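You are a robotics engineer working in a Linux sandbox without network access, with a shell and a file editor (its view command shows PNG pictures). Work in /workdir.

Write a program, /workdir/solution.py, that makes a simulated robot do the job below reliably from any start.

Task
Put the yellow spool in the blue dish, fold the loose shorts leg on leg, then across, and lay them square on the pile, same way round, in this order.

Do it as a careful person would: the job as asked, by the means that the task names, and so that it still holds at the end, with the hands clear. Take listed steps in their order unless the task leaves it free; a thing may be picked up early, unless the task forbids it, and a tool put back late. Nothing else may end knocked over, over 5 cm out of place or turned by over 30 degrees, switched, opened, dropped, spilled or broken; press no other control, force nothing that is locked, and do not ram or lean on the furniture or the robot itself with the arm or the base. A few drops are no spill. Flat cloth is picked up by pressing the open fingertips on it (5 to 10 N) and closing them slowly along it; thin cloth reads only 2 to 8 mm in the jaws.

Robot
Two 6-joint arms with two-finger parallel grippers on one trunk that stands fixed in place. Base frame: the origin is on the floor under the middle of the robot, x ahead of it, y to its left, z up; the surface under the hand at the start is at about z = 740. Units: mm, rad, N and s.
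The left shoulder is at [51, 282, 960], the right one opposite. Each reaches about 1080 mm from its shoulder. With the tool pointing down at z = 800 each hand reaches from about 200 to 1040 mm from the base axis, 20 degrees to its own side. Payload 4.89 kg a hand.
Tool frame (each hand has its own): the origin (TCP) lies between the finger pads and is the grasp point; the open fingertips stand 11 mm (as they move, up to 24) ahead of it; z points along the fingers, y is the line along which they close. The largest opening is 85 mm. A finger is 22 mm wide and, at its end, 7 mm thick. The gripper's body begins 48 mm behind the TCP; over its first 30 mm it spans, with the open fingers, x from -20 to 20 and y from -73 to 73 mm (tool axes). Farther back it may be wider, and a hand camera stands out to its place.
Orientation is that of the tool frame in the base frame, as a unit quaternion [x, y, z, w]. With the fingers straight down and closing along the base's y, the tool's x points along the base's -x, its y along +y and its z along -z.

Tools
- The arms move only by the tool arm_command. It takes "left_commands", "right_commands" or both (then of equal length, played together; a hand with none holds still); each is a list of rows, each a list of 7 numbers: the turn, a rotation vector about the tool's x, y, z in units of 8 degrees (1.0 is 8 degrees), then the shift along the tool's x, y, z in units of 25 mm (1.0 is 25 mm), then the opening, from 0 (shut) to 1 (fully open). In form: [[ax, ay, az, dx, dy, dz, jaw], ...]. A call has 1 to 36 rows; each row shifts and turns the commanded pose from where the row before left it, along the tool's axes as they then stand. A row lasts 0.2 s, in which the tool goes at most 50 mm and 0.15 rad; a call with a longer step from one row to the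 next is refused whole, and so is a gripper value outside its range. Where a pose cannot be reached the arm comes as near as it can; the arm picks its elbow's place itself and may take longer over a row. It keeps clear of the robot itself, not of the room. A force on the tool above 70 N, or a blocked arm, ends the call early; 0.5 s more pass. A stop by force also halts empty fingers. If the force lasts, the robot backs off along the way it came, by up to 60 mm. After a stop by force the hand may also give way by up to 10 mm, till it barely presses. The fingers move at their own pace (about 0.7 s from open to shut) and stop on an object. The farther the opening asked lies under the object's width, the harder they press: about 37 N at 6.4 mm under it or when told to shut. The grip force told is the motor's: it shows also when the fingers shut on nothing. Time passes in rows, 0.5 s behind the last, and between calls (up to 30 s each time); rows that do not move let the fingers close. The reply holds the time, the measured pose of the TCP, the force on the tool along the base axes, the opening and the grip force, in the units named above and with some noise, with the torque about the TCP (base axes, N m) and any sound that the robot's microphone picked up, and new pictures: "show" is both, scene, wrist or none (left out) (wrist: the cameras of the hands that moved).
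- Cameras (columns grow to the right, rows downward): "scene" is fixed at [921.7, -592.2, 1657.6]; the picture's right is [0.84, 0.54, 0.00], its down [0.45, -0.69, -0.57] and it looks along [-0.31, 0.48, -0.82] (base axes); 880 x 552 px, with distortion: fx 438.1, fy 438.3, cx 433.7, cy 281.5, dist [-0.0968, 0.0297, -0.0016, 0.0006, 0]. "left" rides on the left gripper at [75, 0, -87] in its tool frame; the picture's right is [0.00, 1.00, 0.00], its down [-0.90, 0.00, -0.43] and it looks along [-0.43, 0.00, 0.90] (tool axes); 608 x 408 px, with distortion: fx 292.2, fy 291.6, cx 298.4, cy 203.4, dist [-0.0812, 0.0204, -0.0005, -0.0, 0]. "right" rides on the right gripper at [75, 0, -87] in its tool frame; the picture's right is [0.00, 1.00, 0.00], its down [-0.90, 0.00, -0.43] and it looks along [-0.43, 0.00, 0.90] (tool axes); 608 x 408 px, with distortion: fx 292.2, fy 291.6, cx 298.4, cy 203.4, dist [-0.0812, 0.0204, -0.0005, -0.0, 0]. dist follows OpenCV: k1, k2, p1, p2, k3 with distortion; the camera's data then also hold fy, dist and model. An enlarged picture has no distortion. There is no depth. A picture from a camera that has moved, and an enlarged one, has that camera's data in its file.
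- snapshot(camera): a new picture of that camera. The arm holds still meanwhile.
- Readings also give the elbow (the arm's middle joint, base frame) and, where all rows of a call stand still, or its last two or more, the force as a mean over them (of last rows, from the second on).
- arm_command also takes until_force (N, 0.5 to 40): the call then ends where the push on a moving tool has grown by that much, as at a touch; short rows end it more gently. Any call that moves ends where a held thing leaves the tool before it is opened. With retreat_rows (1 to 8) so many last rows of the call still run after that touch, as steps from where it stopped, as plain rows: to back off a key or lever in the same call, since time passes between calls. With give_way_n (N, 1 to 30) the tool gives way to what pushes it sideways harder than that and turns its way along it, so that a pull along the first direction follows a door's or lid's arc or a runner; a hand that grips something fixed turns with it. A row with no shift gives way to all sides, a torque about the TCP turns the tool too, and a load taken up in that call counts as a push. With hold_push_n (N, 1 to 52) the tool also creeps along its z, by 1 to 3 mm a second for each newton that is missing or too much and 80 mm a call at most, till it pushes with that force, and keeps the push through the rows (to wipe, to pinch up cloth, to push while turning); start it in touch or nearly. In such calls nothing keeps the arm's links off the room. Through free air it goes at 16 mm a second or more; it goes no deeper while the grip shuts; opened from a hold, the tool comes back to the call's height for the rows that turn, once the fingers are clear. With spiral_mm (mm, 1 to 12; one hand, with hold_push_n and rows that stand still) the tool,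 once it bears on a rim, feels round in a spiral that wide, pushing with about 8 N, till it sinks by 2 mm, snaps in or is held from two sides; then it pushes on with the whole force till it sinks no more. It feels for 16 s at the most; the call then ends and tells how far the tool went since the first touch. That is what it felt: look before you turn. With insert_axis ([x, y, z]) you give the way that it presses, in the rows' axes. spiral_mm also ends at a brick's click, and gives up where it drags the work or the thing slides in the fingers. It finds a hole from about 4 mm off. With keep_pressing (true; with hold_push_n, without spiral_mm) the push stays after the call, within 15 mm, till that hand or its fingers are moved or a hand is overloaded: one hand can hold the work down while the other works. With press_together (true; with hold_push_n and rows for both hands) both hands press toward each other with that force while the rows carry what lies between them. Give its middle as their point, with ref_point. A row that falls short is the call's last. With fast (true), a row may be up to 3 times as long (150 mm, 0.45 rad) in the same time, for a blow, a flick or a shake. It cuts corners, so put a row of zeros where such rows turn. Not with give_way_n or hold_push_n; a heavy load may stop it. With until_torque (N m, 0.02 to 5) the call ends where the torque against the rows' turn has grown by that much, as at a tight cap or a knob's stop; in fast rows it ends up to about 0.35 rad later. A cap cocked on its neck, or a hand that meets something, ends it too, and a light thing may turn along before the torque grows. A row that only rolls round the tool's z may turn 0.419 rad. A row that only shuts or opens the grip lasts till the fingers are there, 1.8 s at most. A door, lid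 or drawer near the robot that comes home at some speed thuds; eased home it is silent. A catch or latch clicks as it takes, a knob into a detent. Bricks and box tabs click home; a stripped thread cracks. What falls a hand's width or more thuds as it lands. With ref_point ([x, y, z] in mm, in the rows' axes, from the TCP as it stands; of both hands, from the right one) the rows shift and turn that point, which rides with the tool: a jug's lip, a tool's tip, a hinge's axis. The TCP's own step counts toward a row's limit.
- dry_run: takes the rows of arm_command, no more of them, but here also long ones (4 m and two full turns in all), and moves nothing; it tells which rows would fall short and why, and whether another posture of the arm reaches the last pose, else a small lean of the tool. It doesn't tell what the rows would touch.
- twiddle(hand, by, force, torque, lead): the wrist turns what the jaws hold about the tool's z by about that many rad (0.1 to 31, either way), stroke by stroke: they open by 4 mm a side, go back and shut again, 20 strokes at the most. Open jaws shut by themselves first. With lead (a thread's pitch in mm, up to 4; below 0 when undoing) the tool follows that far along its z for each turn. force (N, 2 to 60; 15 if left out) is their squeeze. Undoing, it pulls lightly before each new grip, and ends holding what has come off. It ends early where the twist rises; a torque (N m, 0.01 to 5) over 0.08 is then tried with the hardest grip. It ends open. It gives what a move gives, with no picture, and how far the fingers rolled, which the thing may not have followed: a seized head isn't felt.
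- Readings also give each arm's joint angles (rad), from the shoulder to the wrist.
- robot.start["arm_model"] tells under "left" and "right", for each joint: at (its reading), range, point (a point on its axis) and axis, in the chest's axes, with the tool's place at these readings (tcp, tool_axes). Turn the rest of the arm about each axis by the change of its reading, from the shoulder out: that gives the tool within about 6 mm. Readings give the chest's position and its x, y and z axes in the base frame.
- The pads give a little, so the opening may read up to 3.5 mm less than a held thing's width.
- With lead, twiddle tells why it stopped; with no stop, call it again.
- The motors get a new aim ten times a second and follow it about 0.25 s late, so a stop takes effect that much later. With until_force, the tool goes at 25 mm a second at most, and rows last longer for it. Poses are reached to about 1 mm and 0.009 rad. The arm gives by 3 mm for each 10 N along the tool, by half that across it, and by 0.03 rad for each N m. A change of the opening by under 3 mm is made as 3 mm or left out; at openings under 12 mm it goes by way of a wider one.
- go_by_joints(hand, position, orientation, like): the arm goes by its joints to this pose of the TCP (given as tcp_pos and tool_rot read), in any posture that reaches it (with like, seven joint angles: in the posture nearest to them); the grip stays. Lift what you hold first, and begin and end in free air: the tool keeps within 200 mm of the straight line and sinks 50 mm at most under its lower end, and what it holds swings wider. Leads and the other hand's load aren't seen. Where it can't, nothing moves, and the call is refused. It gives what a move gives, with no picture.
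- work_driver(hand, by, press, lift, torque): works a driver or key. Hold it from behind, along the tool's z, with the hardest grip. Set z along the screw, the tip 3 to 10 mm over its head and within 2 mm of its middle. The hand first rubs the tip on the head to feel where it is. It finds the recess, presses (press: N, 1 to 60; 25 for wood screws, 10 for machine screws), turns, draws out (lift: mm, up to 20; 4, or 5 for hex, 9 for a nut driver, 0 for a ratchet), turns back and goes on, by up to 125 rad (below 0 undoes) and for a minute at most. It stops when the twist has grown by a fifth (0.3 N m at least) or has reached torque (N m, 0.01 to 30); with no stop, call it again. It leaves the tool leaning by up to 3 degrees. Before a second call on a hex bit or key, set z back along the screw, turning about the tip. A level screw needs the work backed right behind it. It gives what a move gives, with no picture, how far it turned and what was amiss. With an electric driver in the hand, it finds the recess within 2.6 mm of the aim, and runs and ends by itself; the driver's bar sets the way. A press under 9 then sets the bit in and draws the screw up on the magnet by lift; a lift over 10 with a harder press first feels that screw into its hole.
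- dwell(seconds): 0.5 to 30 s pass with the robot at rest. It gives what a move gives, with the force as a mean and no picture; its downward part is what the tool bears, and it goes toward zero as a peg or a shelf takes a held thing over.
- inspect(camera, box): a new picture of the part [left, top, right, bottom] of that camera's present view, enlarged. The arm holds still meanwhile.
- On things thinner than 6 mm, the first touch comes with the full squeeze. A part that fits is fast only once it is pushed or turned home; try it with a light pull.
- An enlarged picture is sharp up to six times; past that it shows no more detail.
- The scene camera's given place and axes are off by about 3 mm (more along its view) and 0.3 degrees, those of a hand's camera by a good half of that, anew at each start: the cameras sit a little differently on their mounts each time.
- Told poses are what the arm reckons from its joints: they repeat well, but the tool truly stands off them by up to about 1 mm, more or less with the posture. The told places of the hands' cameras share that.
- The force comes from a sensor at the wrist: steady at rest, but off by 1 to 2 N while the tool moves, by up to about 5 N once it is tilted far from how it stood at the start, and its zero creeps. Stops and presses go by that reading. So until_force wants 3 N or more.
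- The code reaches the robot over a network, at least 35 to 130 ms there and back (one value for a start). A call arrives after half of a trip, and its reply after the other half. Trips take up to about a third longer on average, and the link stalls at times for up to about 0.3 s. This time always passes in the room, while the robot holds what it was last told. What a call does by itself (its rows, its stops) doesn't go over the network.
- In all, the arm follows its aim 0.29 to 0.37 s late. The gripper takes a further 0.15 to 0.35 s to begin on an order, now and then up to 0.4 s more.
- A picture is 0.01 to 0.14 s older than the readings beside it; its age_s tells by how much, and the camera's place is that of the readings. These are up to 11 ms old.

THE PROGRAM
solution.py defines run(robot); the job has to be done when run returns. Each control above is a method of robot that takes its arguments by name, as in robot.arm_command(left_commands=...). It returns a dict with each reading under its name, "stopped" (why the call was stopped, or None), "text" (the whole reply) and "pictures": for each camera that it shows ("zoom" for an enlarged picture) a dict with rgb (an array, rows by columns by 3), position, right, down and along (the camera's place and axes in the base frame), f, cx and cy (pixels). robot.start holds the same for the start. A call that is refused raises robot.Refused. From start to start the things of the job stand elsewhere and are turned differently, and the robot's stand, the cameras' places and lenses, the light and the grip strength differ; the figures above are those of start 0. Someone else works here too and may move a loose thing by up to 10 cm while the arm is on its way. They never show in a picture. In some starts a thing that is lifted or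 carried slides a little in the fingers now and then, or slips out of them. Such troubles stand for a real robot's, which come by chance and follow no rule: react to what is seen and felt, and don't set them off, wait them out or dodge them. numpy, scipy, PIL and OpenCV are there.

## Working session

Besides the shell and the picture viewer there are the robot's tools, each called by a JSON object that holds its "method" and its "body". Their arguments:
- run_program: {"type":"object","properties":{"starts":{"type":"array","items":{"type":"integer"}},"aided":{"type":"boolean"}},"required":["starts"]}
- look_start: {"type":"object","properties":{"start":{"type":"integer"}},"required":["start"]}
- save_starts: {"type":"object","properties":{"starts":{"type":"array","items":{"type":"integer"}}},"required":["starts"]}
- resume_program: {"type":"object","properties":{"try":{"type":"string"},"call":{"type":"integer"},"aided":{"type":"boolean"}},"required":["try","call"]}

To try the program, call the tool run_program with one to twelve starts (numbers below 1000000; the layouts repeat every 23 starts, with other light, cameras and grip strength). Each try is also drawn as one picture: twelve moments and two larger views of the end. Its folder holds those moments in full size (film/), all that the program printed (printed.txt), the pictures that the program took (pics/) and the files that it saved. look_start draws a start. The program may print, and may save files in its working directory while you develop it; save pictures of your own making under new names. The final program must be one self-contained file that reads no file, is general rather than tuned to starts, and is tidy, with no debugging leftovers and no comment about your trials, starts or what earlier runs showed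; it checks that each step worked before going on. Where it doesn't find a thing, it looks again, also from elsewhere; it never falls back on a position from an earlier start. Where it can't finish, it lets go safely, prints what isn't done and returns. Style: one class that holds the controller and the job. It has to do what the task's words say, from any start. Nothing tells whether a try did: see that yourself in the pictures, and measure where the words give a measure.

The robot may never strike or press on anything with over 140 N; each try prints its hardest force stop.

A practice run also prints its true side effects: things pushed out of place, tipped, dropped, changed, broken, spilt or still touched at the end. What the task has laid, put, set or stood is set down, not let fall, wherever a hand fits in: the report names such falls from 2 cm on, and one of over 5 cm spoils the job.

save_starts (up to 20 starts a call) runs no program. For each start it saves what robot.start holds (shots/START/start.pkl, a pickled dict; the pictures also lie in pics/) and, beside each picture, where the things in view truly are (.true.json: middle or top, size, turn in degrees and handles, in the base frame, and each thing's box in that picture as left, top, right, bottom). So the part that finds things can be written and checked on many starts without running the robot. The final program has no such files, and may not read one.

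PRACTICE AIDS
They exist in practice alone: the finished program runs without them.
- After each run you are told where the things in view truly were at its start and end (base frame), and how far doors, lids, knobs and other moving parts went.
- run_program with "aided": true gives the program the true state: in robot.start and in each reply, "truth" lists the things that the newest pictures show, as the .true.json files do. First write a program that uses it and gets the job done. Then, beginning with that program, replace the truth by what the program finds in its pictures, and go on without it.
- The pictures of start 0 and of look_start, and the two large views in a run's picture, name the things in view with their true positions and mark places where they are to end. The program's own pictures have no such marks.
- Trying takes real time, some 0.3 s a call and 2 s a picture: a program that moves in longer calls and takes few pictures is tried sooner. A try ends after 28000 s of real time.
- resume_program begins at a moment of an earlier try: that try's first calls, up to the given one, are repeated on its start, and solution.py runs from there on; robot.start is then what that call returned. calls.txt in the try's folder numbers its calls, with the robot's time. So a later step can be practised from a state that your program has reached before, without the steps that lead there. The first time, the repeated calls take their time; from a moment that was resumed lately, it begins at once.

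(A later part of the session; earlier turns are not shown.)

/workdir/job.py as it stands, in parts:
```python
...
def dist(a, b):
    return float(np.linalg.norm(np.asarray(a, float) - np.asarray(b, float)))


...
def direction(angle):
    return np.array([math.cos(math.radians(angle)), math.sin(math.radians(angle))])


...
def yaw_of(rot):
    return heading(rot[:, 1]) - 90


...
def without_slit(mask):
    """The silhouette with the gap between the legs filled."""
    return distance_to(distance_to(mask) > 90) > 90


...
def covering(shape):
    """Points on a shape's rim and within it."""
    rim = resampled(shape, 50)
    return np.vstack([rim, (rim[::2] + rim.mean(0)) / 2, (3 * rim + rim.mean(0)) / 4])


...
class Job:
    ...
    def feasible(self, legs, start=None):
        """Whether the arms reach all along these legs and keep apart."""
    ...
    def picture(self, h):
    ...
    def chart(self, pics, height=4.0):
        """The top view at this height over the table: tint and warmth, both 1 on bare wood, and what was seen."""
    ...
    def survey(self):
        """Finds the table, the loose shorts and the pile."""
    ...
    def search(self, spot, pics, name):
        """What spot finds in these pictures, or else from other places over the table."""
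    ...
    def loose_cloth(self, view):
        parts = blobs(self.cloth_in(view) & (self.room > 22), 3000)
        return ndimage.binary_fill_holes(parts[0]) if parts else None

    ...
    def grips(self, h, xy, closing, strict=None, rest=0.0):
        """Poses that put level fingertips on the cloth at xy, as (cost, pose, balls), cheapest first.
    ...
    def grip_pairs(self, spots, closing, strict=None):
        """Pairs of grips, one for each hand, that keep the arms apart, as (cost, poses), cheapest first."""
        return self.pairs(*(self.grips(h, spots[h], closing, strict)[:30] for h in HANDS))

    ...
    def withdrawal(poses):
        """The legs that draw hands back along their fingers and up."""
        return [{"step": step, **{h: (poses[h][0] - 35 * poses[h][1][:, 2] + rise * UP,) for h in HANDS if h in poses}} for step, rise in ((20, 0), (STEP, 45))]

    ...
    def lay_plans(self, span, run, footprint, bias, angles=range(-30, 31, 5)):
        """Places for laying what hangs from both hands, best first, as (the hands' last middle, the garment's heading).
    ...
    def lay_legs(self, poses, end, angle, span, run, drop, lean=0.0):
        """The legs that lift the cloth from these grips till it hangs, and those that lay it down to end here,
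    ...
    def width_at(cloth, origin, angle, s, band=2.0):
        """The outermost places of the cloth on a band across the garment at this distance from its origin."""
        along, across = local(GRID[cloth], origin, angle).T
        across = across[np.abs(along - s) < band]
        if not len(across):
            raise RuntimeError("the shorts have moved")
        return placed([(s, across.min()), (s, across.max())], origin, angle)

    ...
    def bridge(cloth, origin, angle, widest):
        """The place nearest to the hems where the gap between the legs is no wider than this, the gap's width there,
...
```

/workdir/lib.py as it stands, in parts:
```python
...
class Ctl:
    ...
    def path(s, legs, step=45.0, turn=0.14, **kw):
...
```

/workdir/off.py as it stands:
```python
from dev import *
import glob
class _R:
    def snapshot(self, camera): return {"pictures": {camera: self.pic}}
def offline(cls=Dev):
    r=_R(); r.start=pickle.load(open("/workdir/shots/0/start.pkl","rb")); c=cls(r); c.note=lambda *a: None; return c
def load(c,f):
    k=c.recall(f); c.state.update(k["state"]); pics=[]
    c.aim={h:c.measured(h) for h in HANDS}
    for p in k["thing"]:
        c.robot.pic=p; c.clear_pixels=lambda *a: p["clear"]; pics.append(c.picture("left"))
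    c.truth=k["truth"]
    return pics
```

```bash
cd /workdir && cat > v/g1.py <<'E'
import sys,re
for d in sys.argv[1:]:
    L=open(d+"/log.txt").read().split("\n")
    for i,l in enumerate(L):
        if "] fold " in l:
            br=[x for x in L[max(0,i-12):i] if "] bridge" in x]
            if not br: continue
            b=re.findall(r"int64\((\d+)\), np.float64\((\d+)",br[-1])
            g=[re.findall(r" g([\d.]+)",x) for x in L[i+1:i+10] if " cmd" in x]
            nxt=next((x for x in L[i:] if "] fit 13" in x),"")
            m=re.search(r"misfit ([\d.]+)",nxt)
            print(d[5:],b,l.split("] fold")[1][:30],g[1:7],m and m[1][:4])
E
python3 v/g1.py runs/028_start* runs/025_start* runs/024_start* 2>&1| cut -c1-260; D=1 python3 v/p.py 380 runs/028_start114 runs/028_start137 runs/028_start79 >/dev/null
```

```text
028_start103 [('24', '32'), ('24', '32')]  [571. 125.] -70 32 {'left': ( [['45.5', '79.2'], ['4.8', '3.5'], ['4.8', '3.5'], ['4.4', '3.5'], ['4.4', '3.5'], ['22.4', '22.4']] 13.6
028_start109 [('0', '32'), ('0', '32')]  [673. 300.] -55 32 {'left': ( [['46.4', '55.6'], ['4.4', '3.6'], ['4.4', '3.6'], ['4.4', '3.6'], ['4.4', '4.1'], ['22.4', '22.8']] 14.6
028_start114 [('27', '32'), ('27', '32')]  [596. 175.] -65 32 {'left': ( [['46.8', '85.1'], ['6.7', '4.5'], ['6.7', '3.9'], ['6.4', '3.9'], ['6.4', '3.9'], ['24.4', '24.1']] 10.5
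028_start117 [('22', '32'), ('22', '32')]  [567. 125.] -70 32 {'left': ( [['46.4', '79.2'], ['8.0', '4.0'], ['7.1', '4.0'], ['7.1', '4.0'], ['7.1', '4.0'], ['25.2', '25.2']] 8.28
028_start132 [('42', '32'), ('42', '32')]  [669. 300.] -60 32 {'left': ( [['46.0', '85.2'], ['10.4', '3.6'], ['10.0', '3.6'], ['7.2', '3.6'], ['6.4', '3.6'], ['24.4', '24.8']] 10.0
028_start137 [('14', '32'), ('14', '32')]  [596. 175.] -65 32 {'left': ( [['46.4', '70.9'], ['7.2', '4.0'], ['6.8', '4.0'], ['6.5', '4.0'], ['6.5', '4.0'], ['24.3', '24.9']] 10.4
028_start71 [('44', '40'), ('48', '32')]  [573. 125.] -70 32 {'left': ( [['46.7', '84.8'], ['7.6', '4.3'], ['7.3', '4.1'], ['6.8', '4.1'], ['6.5', '4.3'], ['24.3', '24.3']] 10.3
028_start79 [('42', '36'), ('48', '32')]  [571. 125.] -70 32 {'left': ( [['46.4', '85.3'], ['10.8', '4.3'], ['10.8', '3.6'], ['5.0', '3.6'], ['5.0', '3.6'], ['23.0', '22.3']] 41.9
028_start79 [('20', '32'), ('20', '32')]  [571. 125.] -70 32 {'left': ( [['46.1', '75.2'], ['13.3', '14.0'], ['5.0', '9.7'], ['5.0', '4.0'], ['5.0', '4.0'], ['23.0', '22.7']] 12.3
028_start80 [('0', '32'), ('0', '32')]  [575. 125.] -70 32 {'left': ( [['46.0', '56.4'], ['8.3', '2.9'], ['8.1', '2.9'], ['8.1', '2.9'], ['8.1', '2.9'], ['26.0', '26.0']] 58.1
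028_start80 [('24', '32'), ('24', '32')]  [575. 125.] -70 32 {'left': ( [['46.0', '79.3'], ['6.8', '3.6'], ['6.0', '3.6'], ['6.0', '3.6'], ['5.7', '3.6'], ['23.7', '23.7']] 6.02
028_start86 [('0', '32'), ('0', '32')]  [650. 275.] -60 20 {'left': ( [['46.4', '56.0'], ['9.6', '2.6'], ['9.6', '2.6'], ['4.8', '2.6'], ['5.1', '2.6'], ['22.7', '23.7']] 43.8
028_start86 [('0', '32'), ('0', '32')]  [625. 250.] -60 20 {'left': ( [['45.4', '55.7']] None
028_start91 [('40', '32'), ('40', '32')]  [590. 175.] -65 32 {'left': ( [['46.4', '85.3'], ['6.8', '4.1'], ['6.8', '4.1'], ['6.5', '4.1'], ['5.9', '4.1'], ['24.0', '24.0']] 9.22
028_start94 [('18', '32'), ('18', '32')]  [575. 125.] -70 32 {'left': ( [['46.4', '75.6'], ['8.8', '4.0'], ['8.5', '4.0'], ['4.3', '4.0'], ['4.3', '4.3'], ['22.3', '22.3']] 9.54
025_start48 [('38', '32'), ('38', '32')]  [569. 125.] -70 32 {'left': ( [['46.0', '85.1'], ['8.8', '4.4'], ['8.8', '4.4'], ['6.8', '4.4'], ['7.3', '4.4'], ['25.3', '25.3']] 32.6
025_start49 [('36', '32'), ('36', '32')]  [571. 125.] -70 32 {'left': ( [['46.0', '85.2'], ['7.2', '6.8'], ['6.4', '5.2'], ['4.4', '5.2'], ['4.4', '5.6'], ['23.6', '23.6']] 30.4
025_start51 [('0', '32'), ('0', '32')]  [571. 125.] -70 32 {'left': ( [['46.9', '56.1'], ['5.0', '3.6'], ['4.3', '3.6'], ['4.3', '3.6'], ['4.3', '3.3'], ['22.4', '22.4']] 34.6
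025_start53 [('28', '32'), ('28', '32')]  [644. 225.] -65 32 {'left': ( [['46.3', '85.3'], ['5.7', '5.2'], ['5.2', '4.7'], ['5.2', '4.7'], ['5.2', '5.2'], ['23.1', '23.1']] 35.3
025_start55 [('18', '32'), ('18', '32')]  [644. 250.] -60 32 {'left': ( [['46.4', '74.8'], ['6.3', '4.0'], ['6.3', '3.6'], ['6.3', '3.6'], ['6.3', '4.0'], ['24.4', '23.9']] 31.1
025_start60 [('44', '32'), ('44', '32')]  [596. 175.] -65 32 {'left': ( [['46.4', '85.3'], ['9.7', '8.1'], ['9.7', '0.0'], ['39.7'], ['50.8'], ['51.3']] None
025_start66 [('26', '32'), ('26', '32')]  [594. 175.] -65 32 {'left': ( [['46.5', '84.7'], ['10.5', '4.5'], ['9.4', '4.5'], ['4.9', '4.5'], ['4.9', '4.5'], ['22.8', '22.4']] 32.6
025_start66 [('14', '32'), ('14', '32')]  [594. 175.] -65 32 {'left': ( [['45.8', '71.0'], ['7.3', '7.3'], ['6.3', '4.9']] None
025_start68 [('18', '32'), ('18', '32')]  [594. 175.] -65 32 {'left': ( [['46.0', '74.4'], ['7.2', '3.6'], ['7.2', '3.6'], ['5.2', '3.6'], ['5.2', '3.6'], ['22.8', '22.8']] 22.8
024_start30 []  [671. 200.] -75 32 {'left': ( [['46.1', '85.3'], ['7.5', '5.5'], ['5.2', '2.9'], ['5.2', '2.9'], ['5.2', '2.9'], ['23.2', '23.5']] 56.5
024_start32 []  [669. 200.] -75 32 {'left': ( [['45.9', '85.1'], ['8.2', '5.3'], ['7.9', '2.3'], ['6.3', '2.3'], ['6.3', '2.3'], ['24.4', '24.4']] 69.4
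024_start32 []  [669. 225.] -75 32 {'left': ( [['45.9', '85.1'], ['6.9', '4.0'], ['4.3', '3.6'], ['4.3', '3.6'], ['4.3', '4.0'], ['22.4', '22.1']] 14.6
024_start33 []  [600. 150.] -75 32 {'left': ( [['46.2', '85.3'], ['6.8', '2.7'], ['5.1', '2.7'], ['4.4', '2.7'], ['4.4', '2.7'], ['22.4', '22.8']] 31.1
024_start33 []  [625. 150.] -75 32 {'left': ( [['46.9', '84.7'], ['7.5', '3.1'], ['7.5', '3.1'], ['7.5', '3.1'], ['7.5', '3.1'], ['25.5', '25.2']] 13.9
024_start34 []  [623. 150.] -75 32 {'left': ( [['46.8', '85.2'], ['6.7', '3.6'], ['4.3', '3.6'], ['4.3', '3.6'], ['4.3', '3.6'], ['22.3', '22.3']] 14.1
024_start37 []  [623. 175.] -70 32 {'left': ( [['46.0', '85.1'], ['7.2', '4.8'], ['6.8', '4.4'], ['4.8', '4.4'], ['4.8', '4.4'], ['22.8', '23.2']] 16.1
024_start40 []  [694. 275.] -70 32 {'left': ( [['46.4', '85.2'], ['5.6', '7.2'], ['4.8', '3.2'], ['4.8', '3.2'], ['4.8', '3.2'], ['22.8', '23.2']] 18.5
024_start43 []  [644. 175.] -75 32 {'left': ( [['46.0', '85.3'], ['7.6', '5.2'], ['7.6', '4.4'], ['7.1', '4.4'], ['5.2', '4.4'], ['23.1', '23.5']] 70.2
```

View /workdir/v/s.jpg

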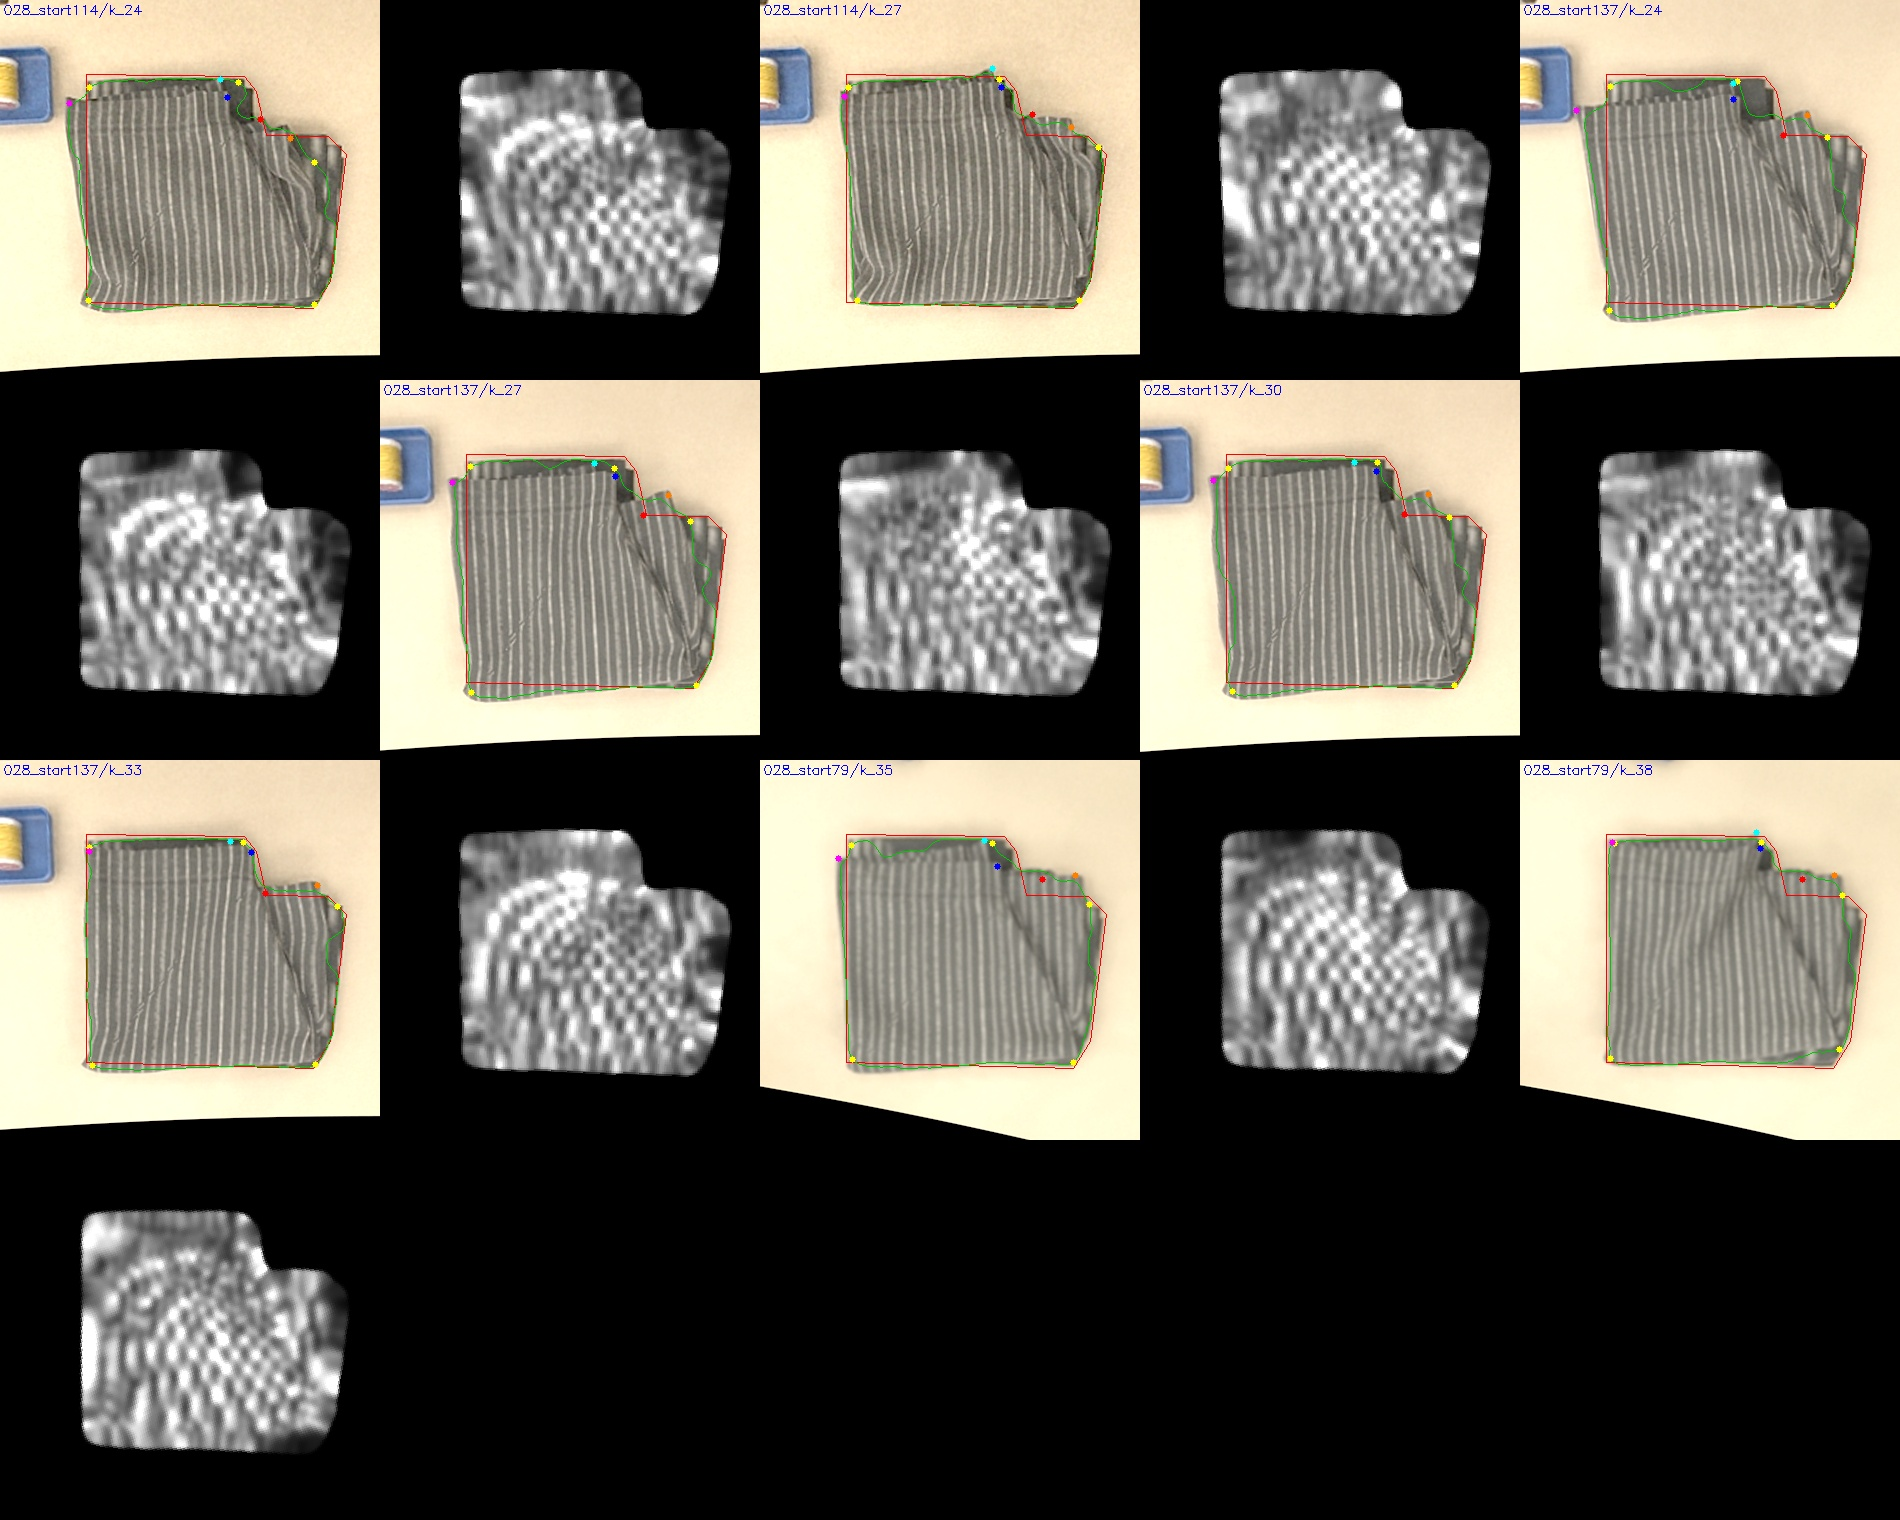

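```bash
cd /workdir && cat > v/d17.py <<'E'
import sys; sys.path.insert(0,"/workdir")
from off import *
class F(Dev):
    show=keep=peek=snap=lambda *a,**k: None
    def pinch(self,*a): raise StopIteration
c=offline(F)
for f in sys.argv[1:]:
    pics=load(c,f); view=c.chart(pics); cloth=c.loose_cloth(view)
    o,a,m=c.fit(SPREAD,without_slit(cloth))
    waist = c.width_at(cloth, o, a, 0, 25).mean(0) + 25 * direction(a)
    hems, slit, _ = c.bridge(cloth, o, a, 44)
    spots={"left":waist,"right":hems}
    print(f,np.round(o),round(a),round(m),spots,c.table.tolist(), dist(*c.width_at(cloth, o,a, 0, 25)))
    print("  grips",[len(c.grips(h,spots[h],a+90)) for h in HANDS],[ (round(x,1),{h:(round(yaw_of(r)),round(math.degrees(math.acos(min(1,-r[2,2]))))) for h,(p,r) in ps.items()}) for x,ps in itertools.islice(c.grip_pairs(spots,a+90),6)])
    footprint = (covering(HALVED) * (-1, 1) + (dist(waist, hems) / 2 + 25, -15))[:, ::-1]
    plans=c.lay_plans(dist(waist,hems),-305,footprint,lambda ends, angle: (np.linalg.norm(ends - (580, 140), axis=1) / 120) ** 2 + ((angle + 72) / 15) ** 2, range(-90, -44, 5))
    print("  plans",[(e.tolist(),x) for e,x in plans[:30]])
    for _,poses in itertools.islice(c.grip_pairs(spots,a+90),2):
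      for end,ang in plans[:3]:
        lift,down=c.lay_legs(poses,end,ang,dist(waist,hems),-305,265,20); legs=lift+down+c.withdrawal(down[-1])
        print("   ",[int(c.feasible(legs[:i+1],poses)) for i in range(len(legs))])
E
python3 v/d17.py runs/028_start86/k_12* runs/028_start86/k_14* runs/028_start86/k_18* runs/028_start86/k_20* runs/028_start132/k_16*; python3 zoom.py v/a.jpg 420 380 runs/028_start86/k_08* runs/028_start86/k_10* runs/028_start86/k_12* runs/028_start86/k_14* runs/028_start86/k_16* runs/028_start86/k_18* runs/028_start86/k_20* runs/028_start86/k_23* runs/028_start132/k_12* runs/028_start132/k_16*; grep -A12 "kept 12 look" runs/028_start86/log.txt | cut -c1-250
```

```text
runs/028_start86/k_12_look.pkl [886. 200.] 175 33 {'left': array([859.9, 193.5]), 'right': array([465.9, 244.7])} [[400.0, -948.0], [1200.0, 650.0]] 363.97358334542236
  grips [5, 16] [(1.6, {'left': (-5, 0), 'right': (-5, 13)}), (1.6, {'left': (-5, 13), 'right': (-5, 0)}), (2.1, {'left': (-5, 0), 'right': (-185, 13)}), (2.1, {'left': (-5, 13), 'right': (-185, 0)}), (2.4, {'left': (-5, 26), 'right': (-5, 0)})]
  plans [([650.0, 250.0], -70), ([650.0, 225.0], -75), ([650.0, 250.0], -65), ([650.0, 250.0], -75), ([650.0, 275.0], -70), ([650.0, 275.0], -65), ([675.0, 250.0], -80), ([675.0, 275.0], -80), ([675.0, 225.0], -85), ([650.0, 225.0], -80), ([675.0, 250.0], -85), ([675.0, 275.0], -75), ([675.0, 225.0], -80), ([675.0, 250.0], -75), ([650.0, 275.0], -75), ([650.0, 300.0], -65), ([650.0, 300.0], -70), ([675.0, 300.0], -75), ([650.0, 275.0], -60), ([650.0, 250.0], -80), ([675.0, 225.0], -90), ([675.0, 275.0], -85), ([675.0, 275.0], -70), ([675.0, 300.0], -80), ([675.0, 300.0], -70), ([650.0, 300.0], -60), ([625.0, 250.0], -60), ([675.0, 250.0], -90), ([675.0, 250.0], -70), ([650.0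, 225.0], -85)]
    [0, 0, 0, 0, 0, 0, 0, 0, 0]
    [0, 0, 0, 0, 0, 0, 0, 0, 0]
    [0, 0, 0, 0, 0, 0, 0, 0, 0]
    [0, 0, 0, 0, 0, 0, 0, 0, 0]
    [0, 0, 0, 0, 0, 0, 0, 0, 0]
    [0, 0, 0, 0, 0, 0, 0, 0, 0]
runs/028_start86/k_14_look.pkl [884. 200.] 174 44 {'left': array([858. , 194.3]), 'right': array([464.1, 245.2])} [[400.0, -948.0], [1200.0, 650.0]] 361.59899892951506
  grips [5, 16] [(1.6, {'left': (-6, 0), 'right': (-6, 13)}), (1.6, {'left': (-6, 13), 'right': (-6, 0)}), (2.1, {'left': (-6, 0), 'right': (-186, 13)}), (2.1, {'left': (-6, 13), 'right': (-186, 0)}), (2.4, {'left': (-6, 26), 'right': (-6, 0)})]
  plans [([650.0, 250.0], -70), ([650.0, 225.0], -75), ([650.0, 250.0], -65), ([650.0, 250.0], -75), ([650.0, 275.0], -70), ([650.0, 275.0], -65), ([675.0, 250.0], -80), ([675.0, 275.0], -80), ([675.0, 225.0], -85), ([650.0, 225.0], -80), ([675.0, 250.0], -85), ([675.0, 275.0], -75), ([675.0, 225.0], -80), ([675.0, 250.0], -75), ([650.0, 275.0], -75), ([650.0, 300.0], -65), ([650.0, 300.0], -70), ([675.0, 300.0], -75), ([650.0, 275.0], -60), ([650.0, 250.0], -80), ([675.0, 225.0], -90), ([675.0, 275.0], -85), ([675.0, 275.0], -70), ([675.0, 300.0], -80), ([675.0, 300.0], -70), ([650.0, 300.0], -60), ([625.0, 250.0], -60), ([675.0, 250.0], -90), ([675.0, 250.0], -70), ([650.0, 225.0], -85)]
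    [0, 0, 0, 0, 0, 0, 0, 0, 0]
    [0, 0, 0, 0, 0, 0, 0, 0, 0]
    [0, 0, 0, 0, 0, 0, 0, 0, 0]
    [0, 0, 0, 0, 0, 0, 0, 0, 0]
    [0, 0, 0, 0, 0, 0, 0, 0, 0]
    [0, 0, 0, 0, 0, 0, 0, 0, 0]
runs/028_start86/k_18_look.pkl [886. 207.] 178 31 {'left': array([861.2, 203.2]), 'right': array([460.7, 224.3])} [[400.0, -948.0], [1200.0, 650.0]] 346.60502232500363
  grips [5, 16] [(1.5, {'left': (-2, 0), 'right': (-2, 13)}), (1.5, {'left': (-2, 13), 'right': (-2, 0)}), (2.1, {'left': (-2, 0), 'right': (-182, 13)}), (2.1, {'left': (-2, 13), 'right': (-182, 0)}), (2.4, {'left': (-2, 13), 'right': (-2, 13)}), (2.4, {'left': (-2, 26), 'right': (-2, 0)})]
  plans [([650.0, 250.0], -70), ([650.0, 250.0], -65), ([650.0, 275.0], -65), ([650.0, 275.0], -70), ([650.0, 225.0], -75), ([650.0, 250.0], -75), ([675.0, 250.0], -80), ([675.0, 275.0], -80), ([675.0, 250.0], -85), ([675.0, 225.0], -85), ([675.0, 275.0], -75), ([675.0, 250.0], -75), ([650.0, 300.0], -65), ([675.0, 225.0], -80), ([650.0, 225.0], -80), ([650.0, 275.0], -75), ([675.0, 300.0], -75), ([650.0, 275.0], -60), ([650.0, 300.0], -70), ([675.0, 225.0], -90), ([675.0, 275.0], -85), ([675.0, 300.0], -80), ([650.0, 250.0], -80), ([675.0, 275.0], -70), ([675.0, 300.0], -70), ([650.0, 300.0], -60), ([675.0, 250.0], -90), ([625.0, 250.0], -60), ([675.0, 250.0], -70), ([650.0, 325.0], -65)]
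    [0, 0, 0, 0, 0, 0, 0, 0, 0]
    [1, 1, 1, 1, 1, 1, 1, 1, 1]
    [0, 0, 0, 0, 0, 0, 0, 0, 0]
    [0, 0, 0, 0, 0, 0, 0, 0, 0]
    [1, 1, 1, 1, 1, 1, 1, 1, 1]
    [0, 0, 0, 0, 0, 0, 0, 0, 0]
runs/028_start86/k_20_look.pkl [887. 209.] 178 39 {'left': array([861.3, 203.2]), 'right': array([456.8, 224.7])} [[400.0, -948.0], [1200.0, 650.0]] 346.5670030666516
  grips [5, 16] [(1.5, {'left': (-2, 13), 'right': (-2, 0)}), (1.5, {'left': (-2, 0), 'right': (-2, 13)}), (2.1, {'left': (-2, 0), 'right': (-182, 13)}), (2.1, {'left': (-2, 13), 'right': (-182, 0)}), (2.4, {'left': (-2, 13), 'right': (-2, 13)}), (2.4, {'left': (-2, 26), 'right': (-2, 0)})]
  plans [([650.0, 250.0], -70), ([650.0, 250.0], -65), ([650.0, 275.0], -65), ([675.0, 250.0], -80), ([650.0, 275.0], -70), ([675.0, 275.0], -80), ([675.0, 250.0], -85), ([650.0, 250.0], -75), ([650.0, 225.0], -75), ([675.0, 225.0], -85), ([675.0, 275.0], -75), ([650.0, 300.0], -65), ([675.0, 250.0], -75), ([675.0, 300.0], -75), ([650.0, 275.0], -60), ([675.0, 225.0], -80), ([675.0, 275.0], -85), ([675.0, 225.0], -90), ([675.0, 300.0], -80), ([650.0, 275.0], -75), ([650.0, 300.0], -70), ([650.0, 225.0], -80), ([675.0, 275.0], -70), ([675.0, 300.0], -70), ([650.0, 300.0], -60), ([675.0, 250.0], -90), ([650.0, 250.0], -80), ([650.0, 325.0], -65), ([675.0, 250.0], -70), ([675.0, 300.0], -85)]
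    [0, 0, 0, 0, 0, 0, 0, 0, 0]
    [0, 0, 0, 0, 0, 0, 0, 0, 0]
    [0, 0, 0, 0, 0, 0, 0, 0, 0]
    [0, 0, 0, 0, 0, 0, 0, 0, 0]
    [0, 0, 0, 0, 0, 0, 0, 0, 0]
    [0, 0, 0, 0, 0, 0, 0, 0, 0]
runs/028_start132/k_16_look.pkl [925. 201.] 176 62 {'left': array([900.1, 197.1]), 'right': array([496. , 224.5])} [[444.0, -948.0], [1204.0, 646.0]] 351.10287019941785
  grips [4, 15] [(2.3, {'left': (-4, 13), 'right': (-4, 13)}), (2.3, {'left': (-4, 26), 'right': (-4, 0)}), (2.9, {'left': (-4, 13), 'right': (-184, 13)})]
  plans [([719.0, 275.0], -90), ([719.0, 300.0], -85), ([694.0, 300.0], -75), ([719.0, 300.0], -90), ([694.0, 275.0], -80), ([719.0, 325.0], -85), ([694.0, 300.0], -80), ([694.0, 325.0], -75), ([694.0, 275.0], -75), ([719.0, 275.0], -85), ([694.0, 325.0], -70), ([694.0, 300.0], -70), ([719.0, 250.0], -90), ([694.0, 275.0], -85), ([719.0, 325.0], -80), ([694.0, 250.0], -85), ([694.0, 250.0], -80), ([694.0, 325.0], -80), ([694.0, 350.0], -70), ([719.0, 300.0], -80), ([719.0, 325.0], -90), ([694.0, 350.0], -75), ([719.0, 350.0], -85), ([694.0, 275.0], -70), ([694.0, 325.0], -65), ([694.0, 250.0], -75), ([694.0, 300.0], -65), ([669.0, 300.0], -55), ([694.0, 350.0], -65), ([669.0, 300.0], -60)]
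    [0, 0, 0, 0, 0, 0, 0, 0, 0]
    [0, 0, 0, 0, 0, 0, 0, 0, 0]
    [0, 0, 0, 0, 0, 0, 0, 0, 0]
    [0, 0, 0, 0, 0, 0, 0, 0, 0]
    [0, 0, 0, 0, 0, 0, 0, 0, 0]
    [0, 0, 0, 0, 0, 0, 0, 0, 0]
[ 1394  155.9] kept 12 look
[ 1394  155.9] truth look [[437.0, 17.0, 675.0], [447.0, 517.0, 754.0], [906.0, 373.0, 745.0], [854.0, 10.0, 750.0]] [890.0, 193.0, 750.0] 0.88 769.0
[ 1394  155.9] bridge (array([466.9, 243.6]), np.int64(16), np.float64(32.0)) (array([466.9, 243.6]), np.int64(16), np.float64(32.0))
[ 1396  155.9] edges [('waist', np.float64(1.22), [[861.0, 14.0], [907.0, 364.0]]), ('seam', np.float64(1.16), [[907.0, 364.0], [466.0, 544.0]]), ('seam', np.float64(1.03), [[418.0, -39.0], [861.0, 14.0]])]
[ 1401  161.7]  cmd 11  L[478, 526, 836] g46.4 F[0.4, 0.0, -0.2] R[436, -27, 833] g46.4 F[0.6, -0.2, 0.1] miss 3  
[ 1415  163.8]  cmd 3  L[477, 527, 766] g46.4 F[0.5, 0.0, 0.0] R[437, -27, 764] g46.4 F[0.1, 0.7, 0.6] miss 2  
[ 1441  166.2]  cmd 8 {'hold_push_n': 7.0} L[476, 517, 766] g1.9 F[0.1, 2.1, 7.0] R[438, -16, 764] g0.0 F[-0.3, -3.3, 6.1] miss 3  
[ 1454  167.2]  cmd 2  L[475, 517, 794] g1.9 F[0.2, -0.2, -0.3] R[437, -14, 791] g0.0 F[0.1, 0.3, -0.3] miss 3  
[ 1454  167.2] ERROR the shorts are not in the hand
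[ 1471  169.5]  cmd 4  L[476, 516, 874] g40.0 F[-0.1, 0.1, -0.4] miss 1  
[ 1473  171.0]  cmd 2  L[476, 516, 899] g50.9 F[0.4, 0.0, -0.3] miss 1  
[ 1475  173.1]  cmd 4  R[437, -16, 900] g50.9 F[0.3, 0.7, -0.1] miss 1  
[ 1479  176.2]  cmd 12  L[431, 519, 1140] g50.9 F[0.7, 0.2, -0.4] R[431, -522, 1137] g50.9 F[0.4, 0.3, -0.4] miss 3  
```

View /workdir/v/a.jpg

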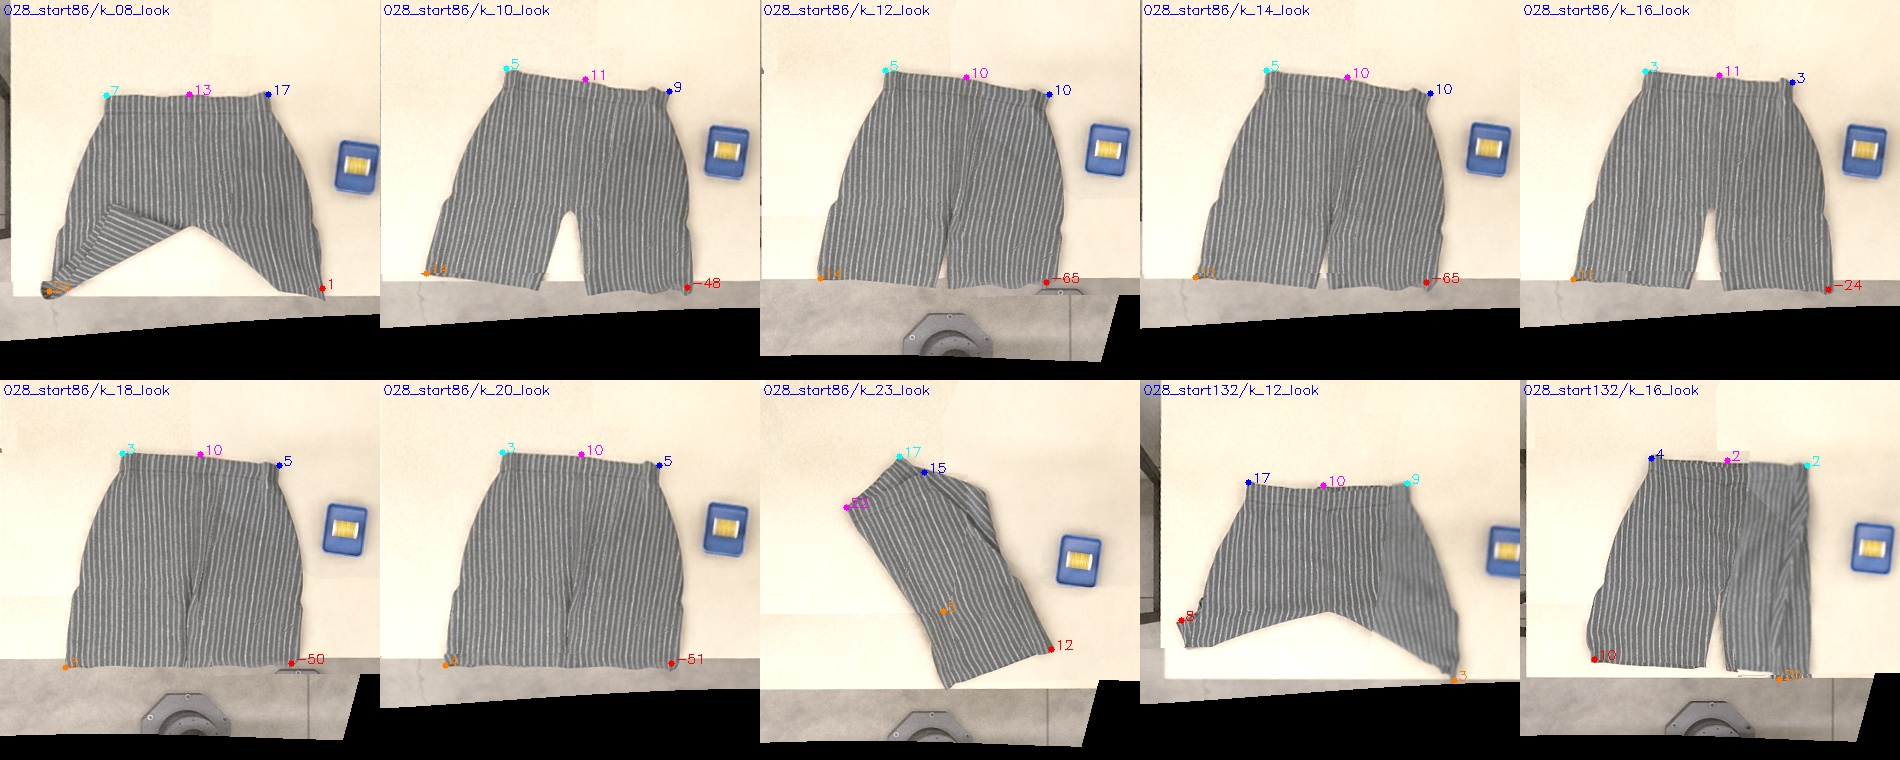

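```bash
cd /workdir && for d in runs/028_* runs/025_*; do n=${d##*start}; echo $d L$((n%23)) $(grep -E "^\[.*\] \[\[" $d/log.txt | sed 's/^\[[^]]*\] //' | tr '\n' ' '); done; python3 - <<'E'
import cv2,numpy as np,glob
ims=[cv2.resize(cv2.imread(f),(950,480)) for f in sorted(glob.glob("runs/028_start86/m_0*survey.png"))[:1]+sorted(glob.glob("runs/028_start132/m_0*survey.png"))[:1]]
cv2.imwrite("v/a.jpg",np.hstack(ims))
E
ls runs/028_start86/pics | head -20
```

```text
runs/028_start103 L11 [[256.0, -948.0], [1004.0, 648.0]] False [[256.0, -948.0], [1004.0, 648.0]] False [[246.0, -948.0], [1004.0, 648.0]] True
runs/028_start109 L17 [[448.0, -946.0], [1206.0, 648.0]] True
runs/028_start114 L22 [[348.0, -998.0], [1108.0, 600.0]] False [[348.0, -998.0], [1108.0, 600.0]] False [[346.0, -998.0], [1108.0, 600.0]] True
runs/028_start117 L2 [[254.0, -1000.0], [1258.0, 680.0]] False [[254.0, -998.0], [1258.0, 732.0]] False [[242.0, -998.0], [1258.0, 732.0]] True
runs/028_start132 L17 [[444.0, -948.0], [1204.0, 646.0]] True
runs/028_start137 L22 [[346.0, -1002.0], [1106.0, 594.0]] False [[346.0, -1000.0], [1106.0, 594.0]] False [[346.0, -1000.0], [1106.0, 594.0]] True
runs/028_start71 L2 [[254.0, -996.0], [1000.0, 592.0]] False [[254.0, -996.0], [1002.0, 592.0]] False [[248.0, -996.0], [1002.0, 592.0]] True
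runs/028_start79 L10 [[254.0, -1148.0], [1002.0, 450.0]] False [[254.0, -1148.0], [1004.0, 448.0]] False [[246.0, -1148.0], [1004.0, 448.0]] True
runs/028_start80 L11 [[254.0, -948.0], [1006.0, 648.0]] False [[254.0, -948.0], [1006.0, 648.0]] False [[250.0, -948.0], [1006.0, 648.0]] True
runs/028_start86 L17 [[400.0, -948.0], [1200.0, 650.0]] True
runs/028_start91 L22 [[342.0, -994.0], [1102.0, 598.0]] False [[342.0, -994.0], [1102.0, 598.0]] False [[340.0, -994.0], [1102.0, 598.0]] True
runs/028_start94 L2 [[256.0, -996.0], [1008.0, 600.0]] False [[256.0, -996.0], [1008.0, 600.0]] False [[250.0, -996.0], [1008.0, 600.0]] True
runs/025_start48 L2 [[256.0, -1002.0], [1000.0, 600.0]] False [[256.0, -1000.0], [1000.0, 600.0]] False [[244.0, -1000.0], [1000.0, 600.0]] True
runs/025_start49 L3 [[256.0, -902.0], [954.0, 698.0]] False [[256.0, -902.0], [958.0, 698.0]] False [[196.0, -902.0], [958.0, 698.0]] True
runs/025_start51 L5 [[296.0, -1000.0], [1056.0, 598.0]] False [[296.0, -998.0], [1056.0, 598.0]] False [[296.0, -998.0], [1056.0, 598.0]] True
runs/025_start53 L7 [[394.0, -1192.0], [1150.0, 402.0]] True
runs/025_start55 L9 [[394.0, -896.0], [1152.0, 698.0]] True
runs/025_start56 L10 [[254.0, -1144.0], [1002.0, 448.0]] False [[254.0, -1144.0], [1006.0, 448.0]] False [[248.0, -1144.0], [1006.0, 448.0]] True
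runs/025_start57 L11 [[256.0, -944.0], [1008.0, 646.0]] False [[256.0, -944.0], [1008.0, 646.0]] False [[250.0, -944.0], [1008.0, 646.0]] True
runs/025_start60 L14 [[348.0, -954.0], [1110.0, 650.0]] False [[348.0, -956.0], [1110.0, 650.0]] False [[346.0, -956.0], [1110.0, 650.0]] True
runs/025_start63 L17 [[442.0, -948.0], [1202.0, 646.0]] True
runs/025_start64 L18 [[252.0, -1050.0], [952.0, 544.0]] False [[252.0, -1048.0], [954.0, 544.0]] False [[198.0, -1050.0], [954.0, 544.0]] True
runs/025_start66 L20 [[346.0, -846.0], [1102.0, 750.0]] False [[346.0, -846.0], [1104.0, 750.0]] False [[344.0, -846.0], [1104.0, 750.0]] True
runs/025_start68 L22 [[344.0, -1000.0], [1258.0, 604.0]] True
000_left.json
000_left.png
000_right.json
000_right.png
000_scene.json
000_scene.png
002_left.json
002_left.png
003_right.json
003_right.png
007_right.json
007_right.png
009_right.json
009_right.png
012_right.json
012_right.png
017_right.json
017_right.png
023_right.json
023_right.png
```

View /workdir/v/a.jpg

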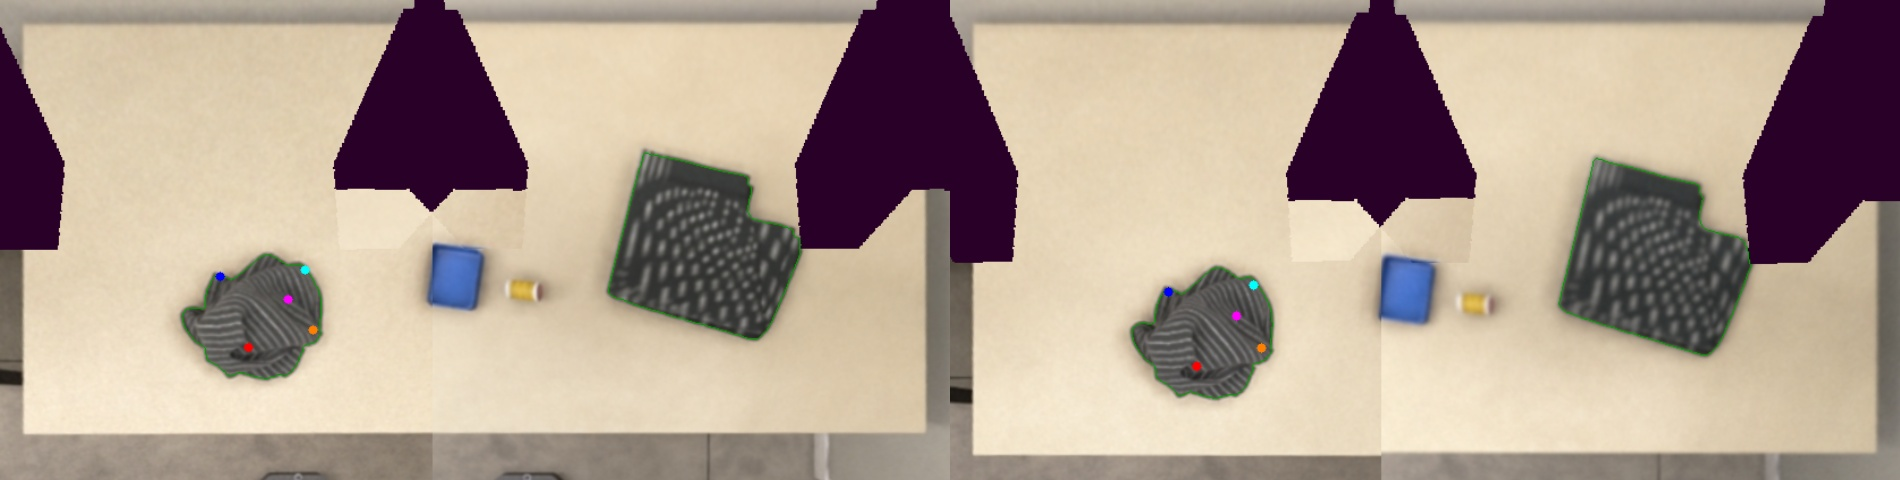

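```bash
cd /workdir && cat runs/028_start86/pics/002_left.json; cat > v/tab.py <<'E'
import sys; sys.path.insert(0,"/workdir")
from off import *
c=offline()
k=pickle.load(open("runs/028_start86/k_10_look.pkl","rb")); clear={h:p["clear"] for h,p in zip(HANDS,k["thing"])}
def rawpic(f,h):
    j=json.load(open(f[:-4]+".json")); p={n:np.array(v) if isinstance(v,list) else v for n,v in j.items()}; p["rgb"]=cv2.imread(f)[...,::-1]
    c.robot.pic=p; c.clear_pixels=lambda *a: clear[h]; return c.picture(h)
out={}
for d in sorted(glob.glob("runs/02[2458]_*")+glob.glob("runs/01*_*")):
    fl,fr=d+"/pics/002_left.png",d+"/pics/003_right.png"
    if not (os.path.exists(fl) and os.path.exists(fr)): continue
    try: pics=[rawpic(fl,"left"),rawpic(fr,"right")]
    except Exception as e: print(d,e); continue
    if pics[0]["position"][2]<1350: continue
    v=c.chart(pics); out[d]={n:(a.astype(np.float16) if n!="seen" else a) for n,a in v.items()}
pickle.dump(out,open("/tmp/surveys.pkl","wb")); print(len(out))
E
python3 v/tab.py
```

```text
{"position": [519.8, 329.6, 1439.9], "right": [-0.0022, 1.0, 0.0028], "down": [0.9629, 0.0014, 0.2696], "along": [0.2696, 0.0032, -0.9629], "f": 292.2, "cx": 298.4, "cy": 203.4, "fy": 291.6, "dist": [-0.0812, 0.0204, -0.0005, -0.0, 0], "model": "radial", "age_s": 0.027}42
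```

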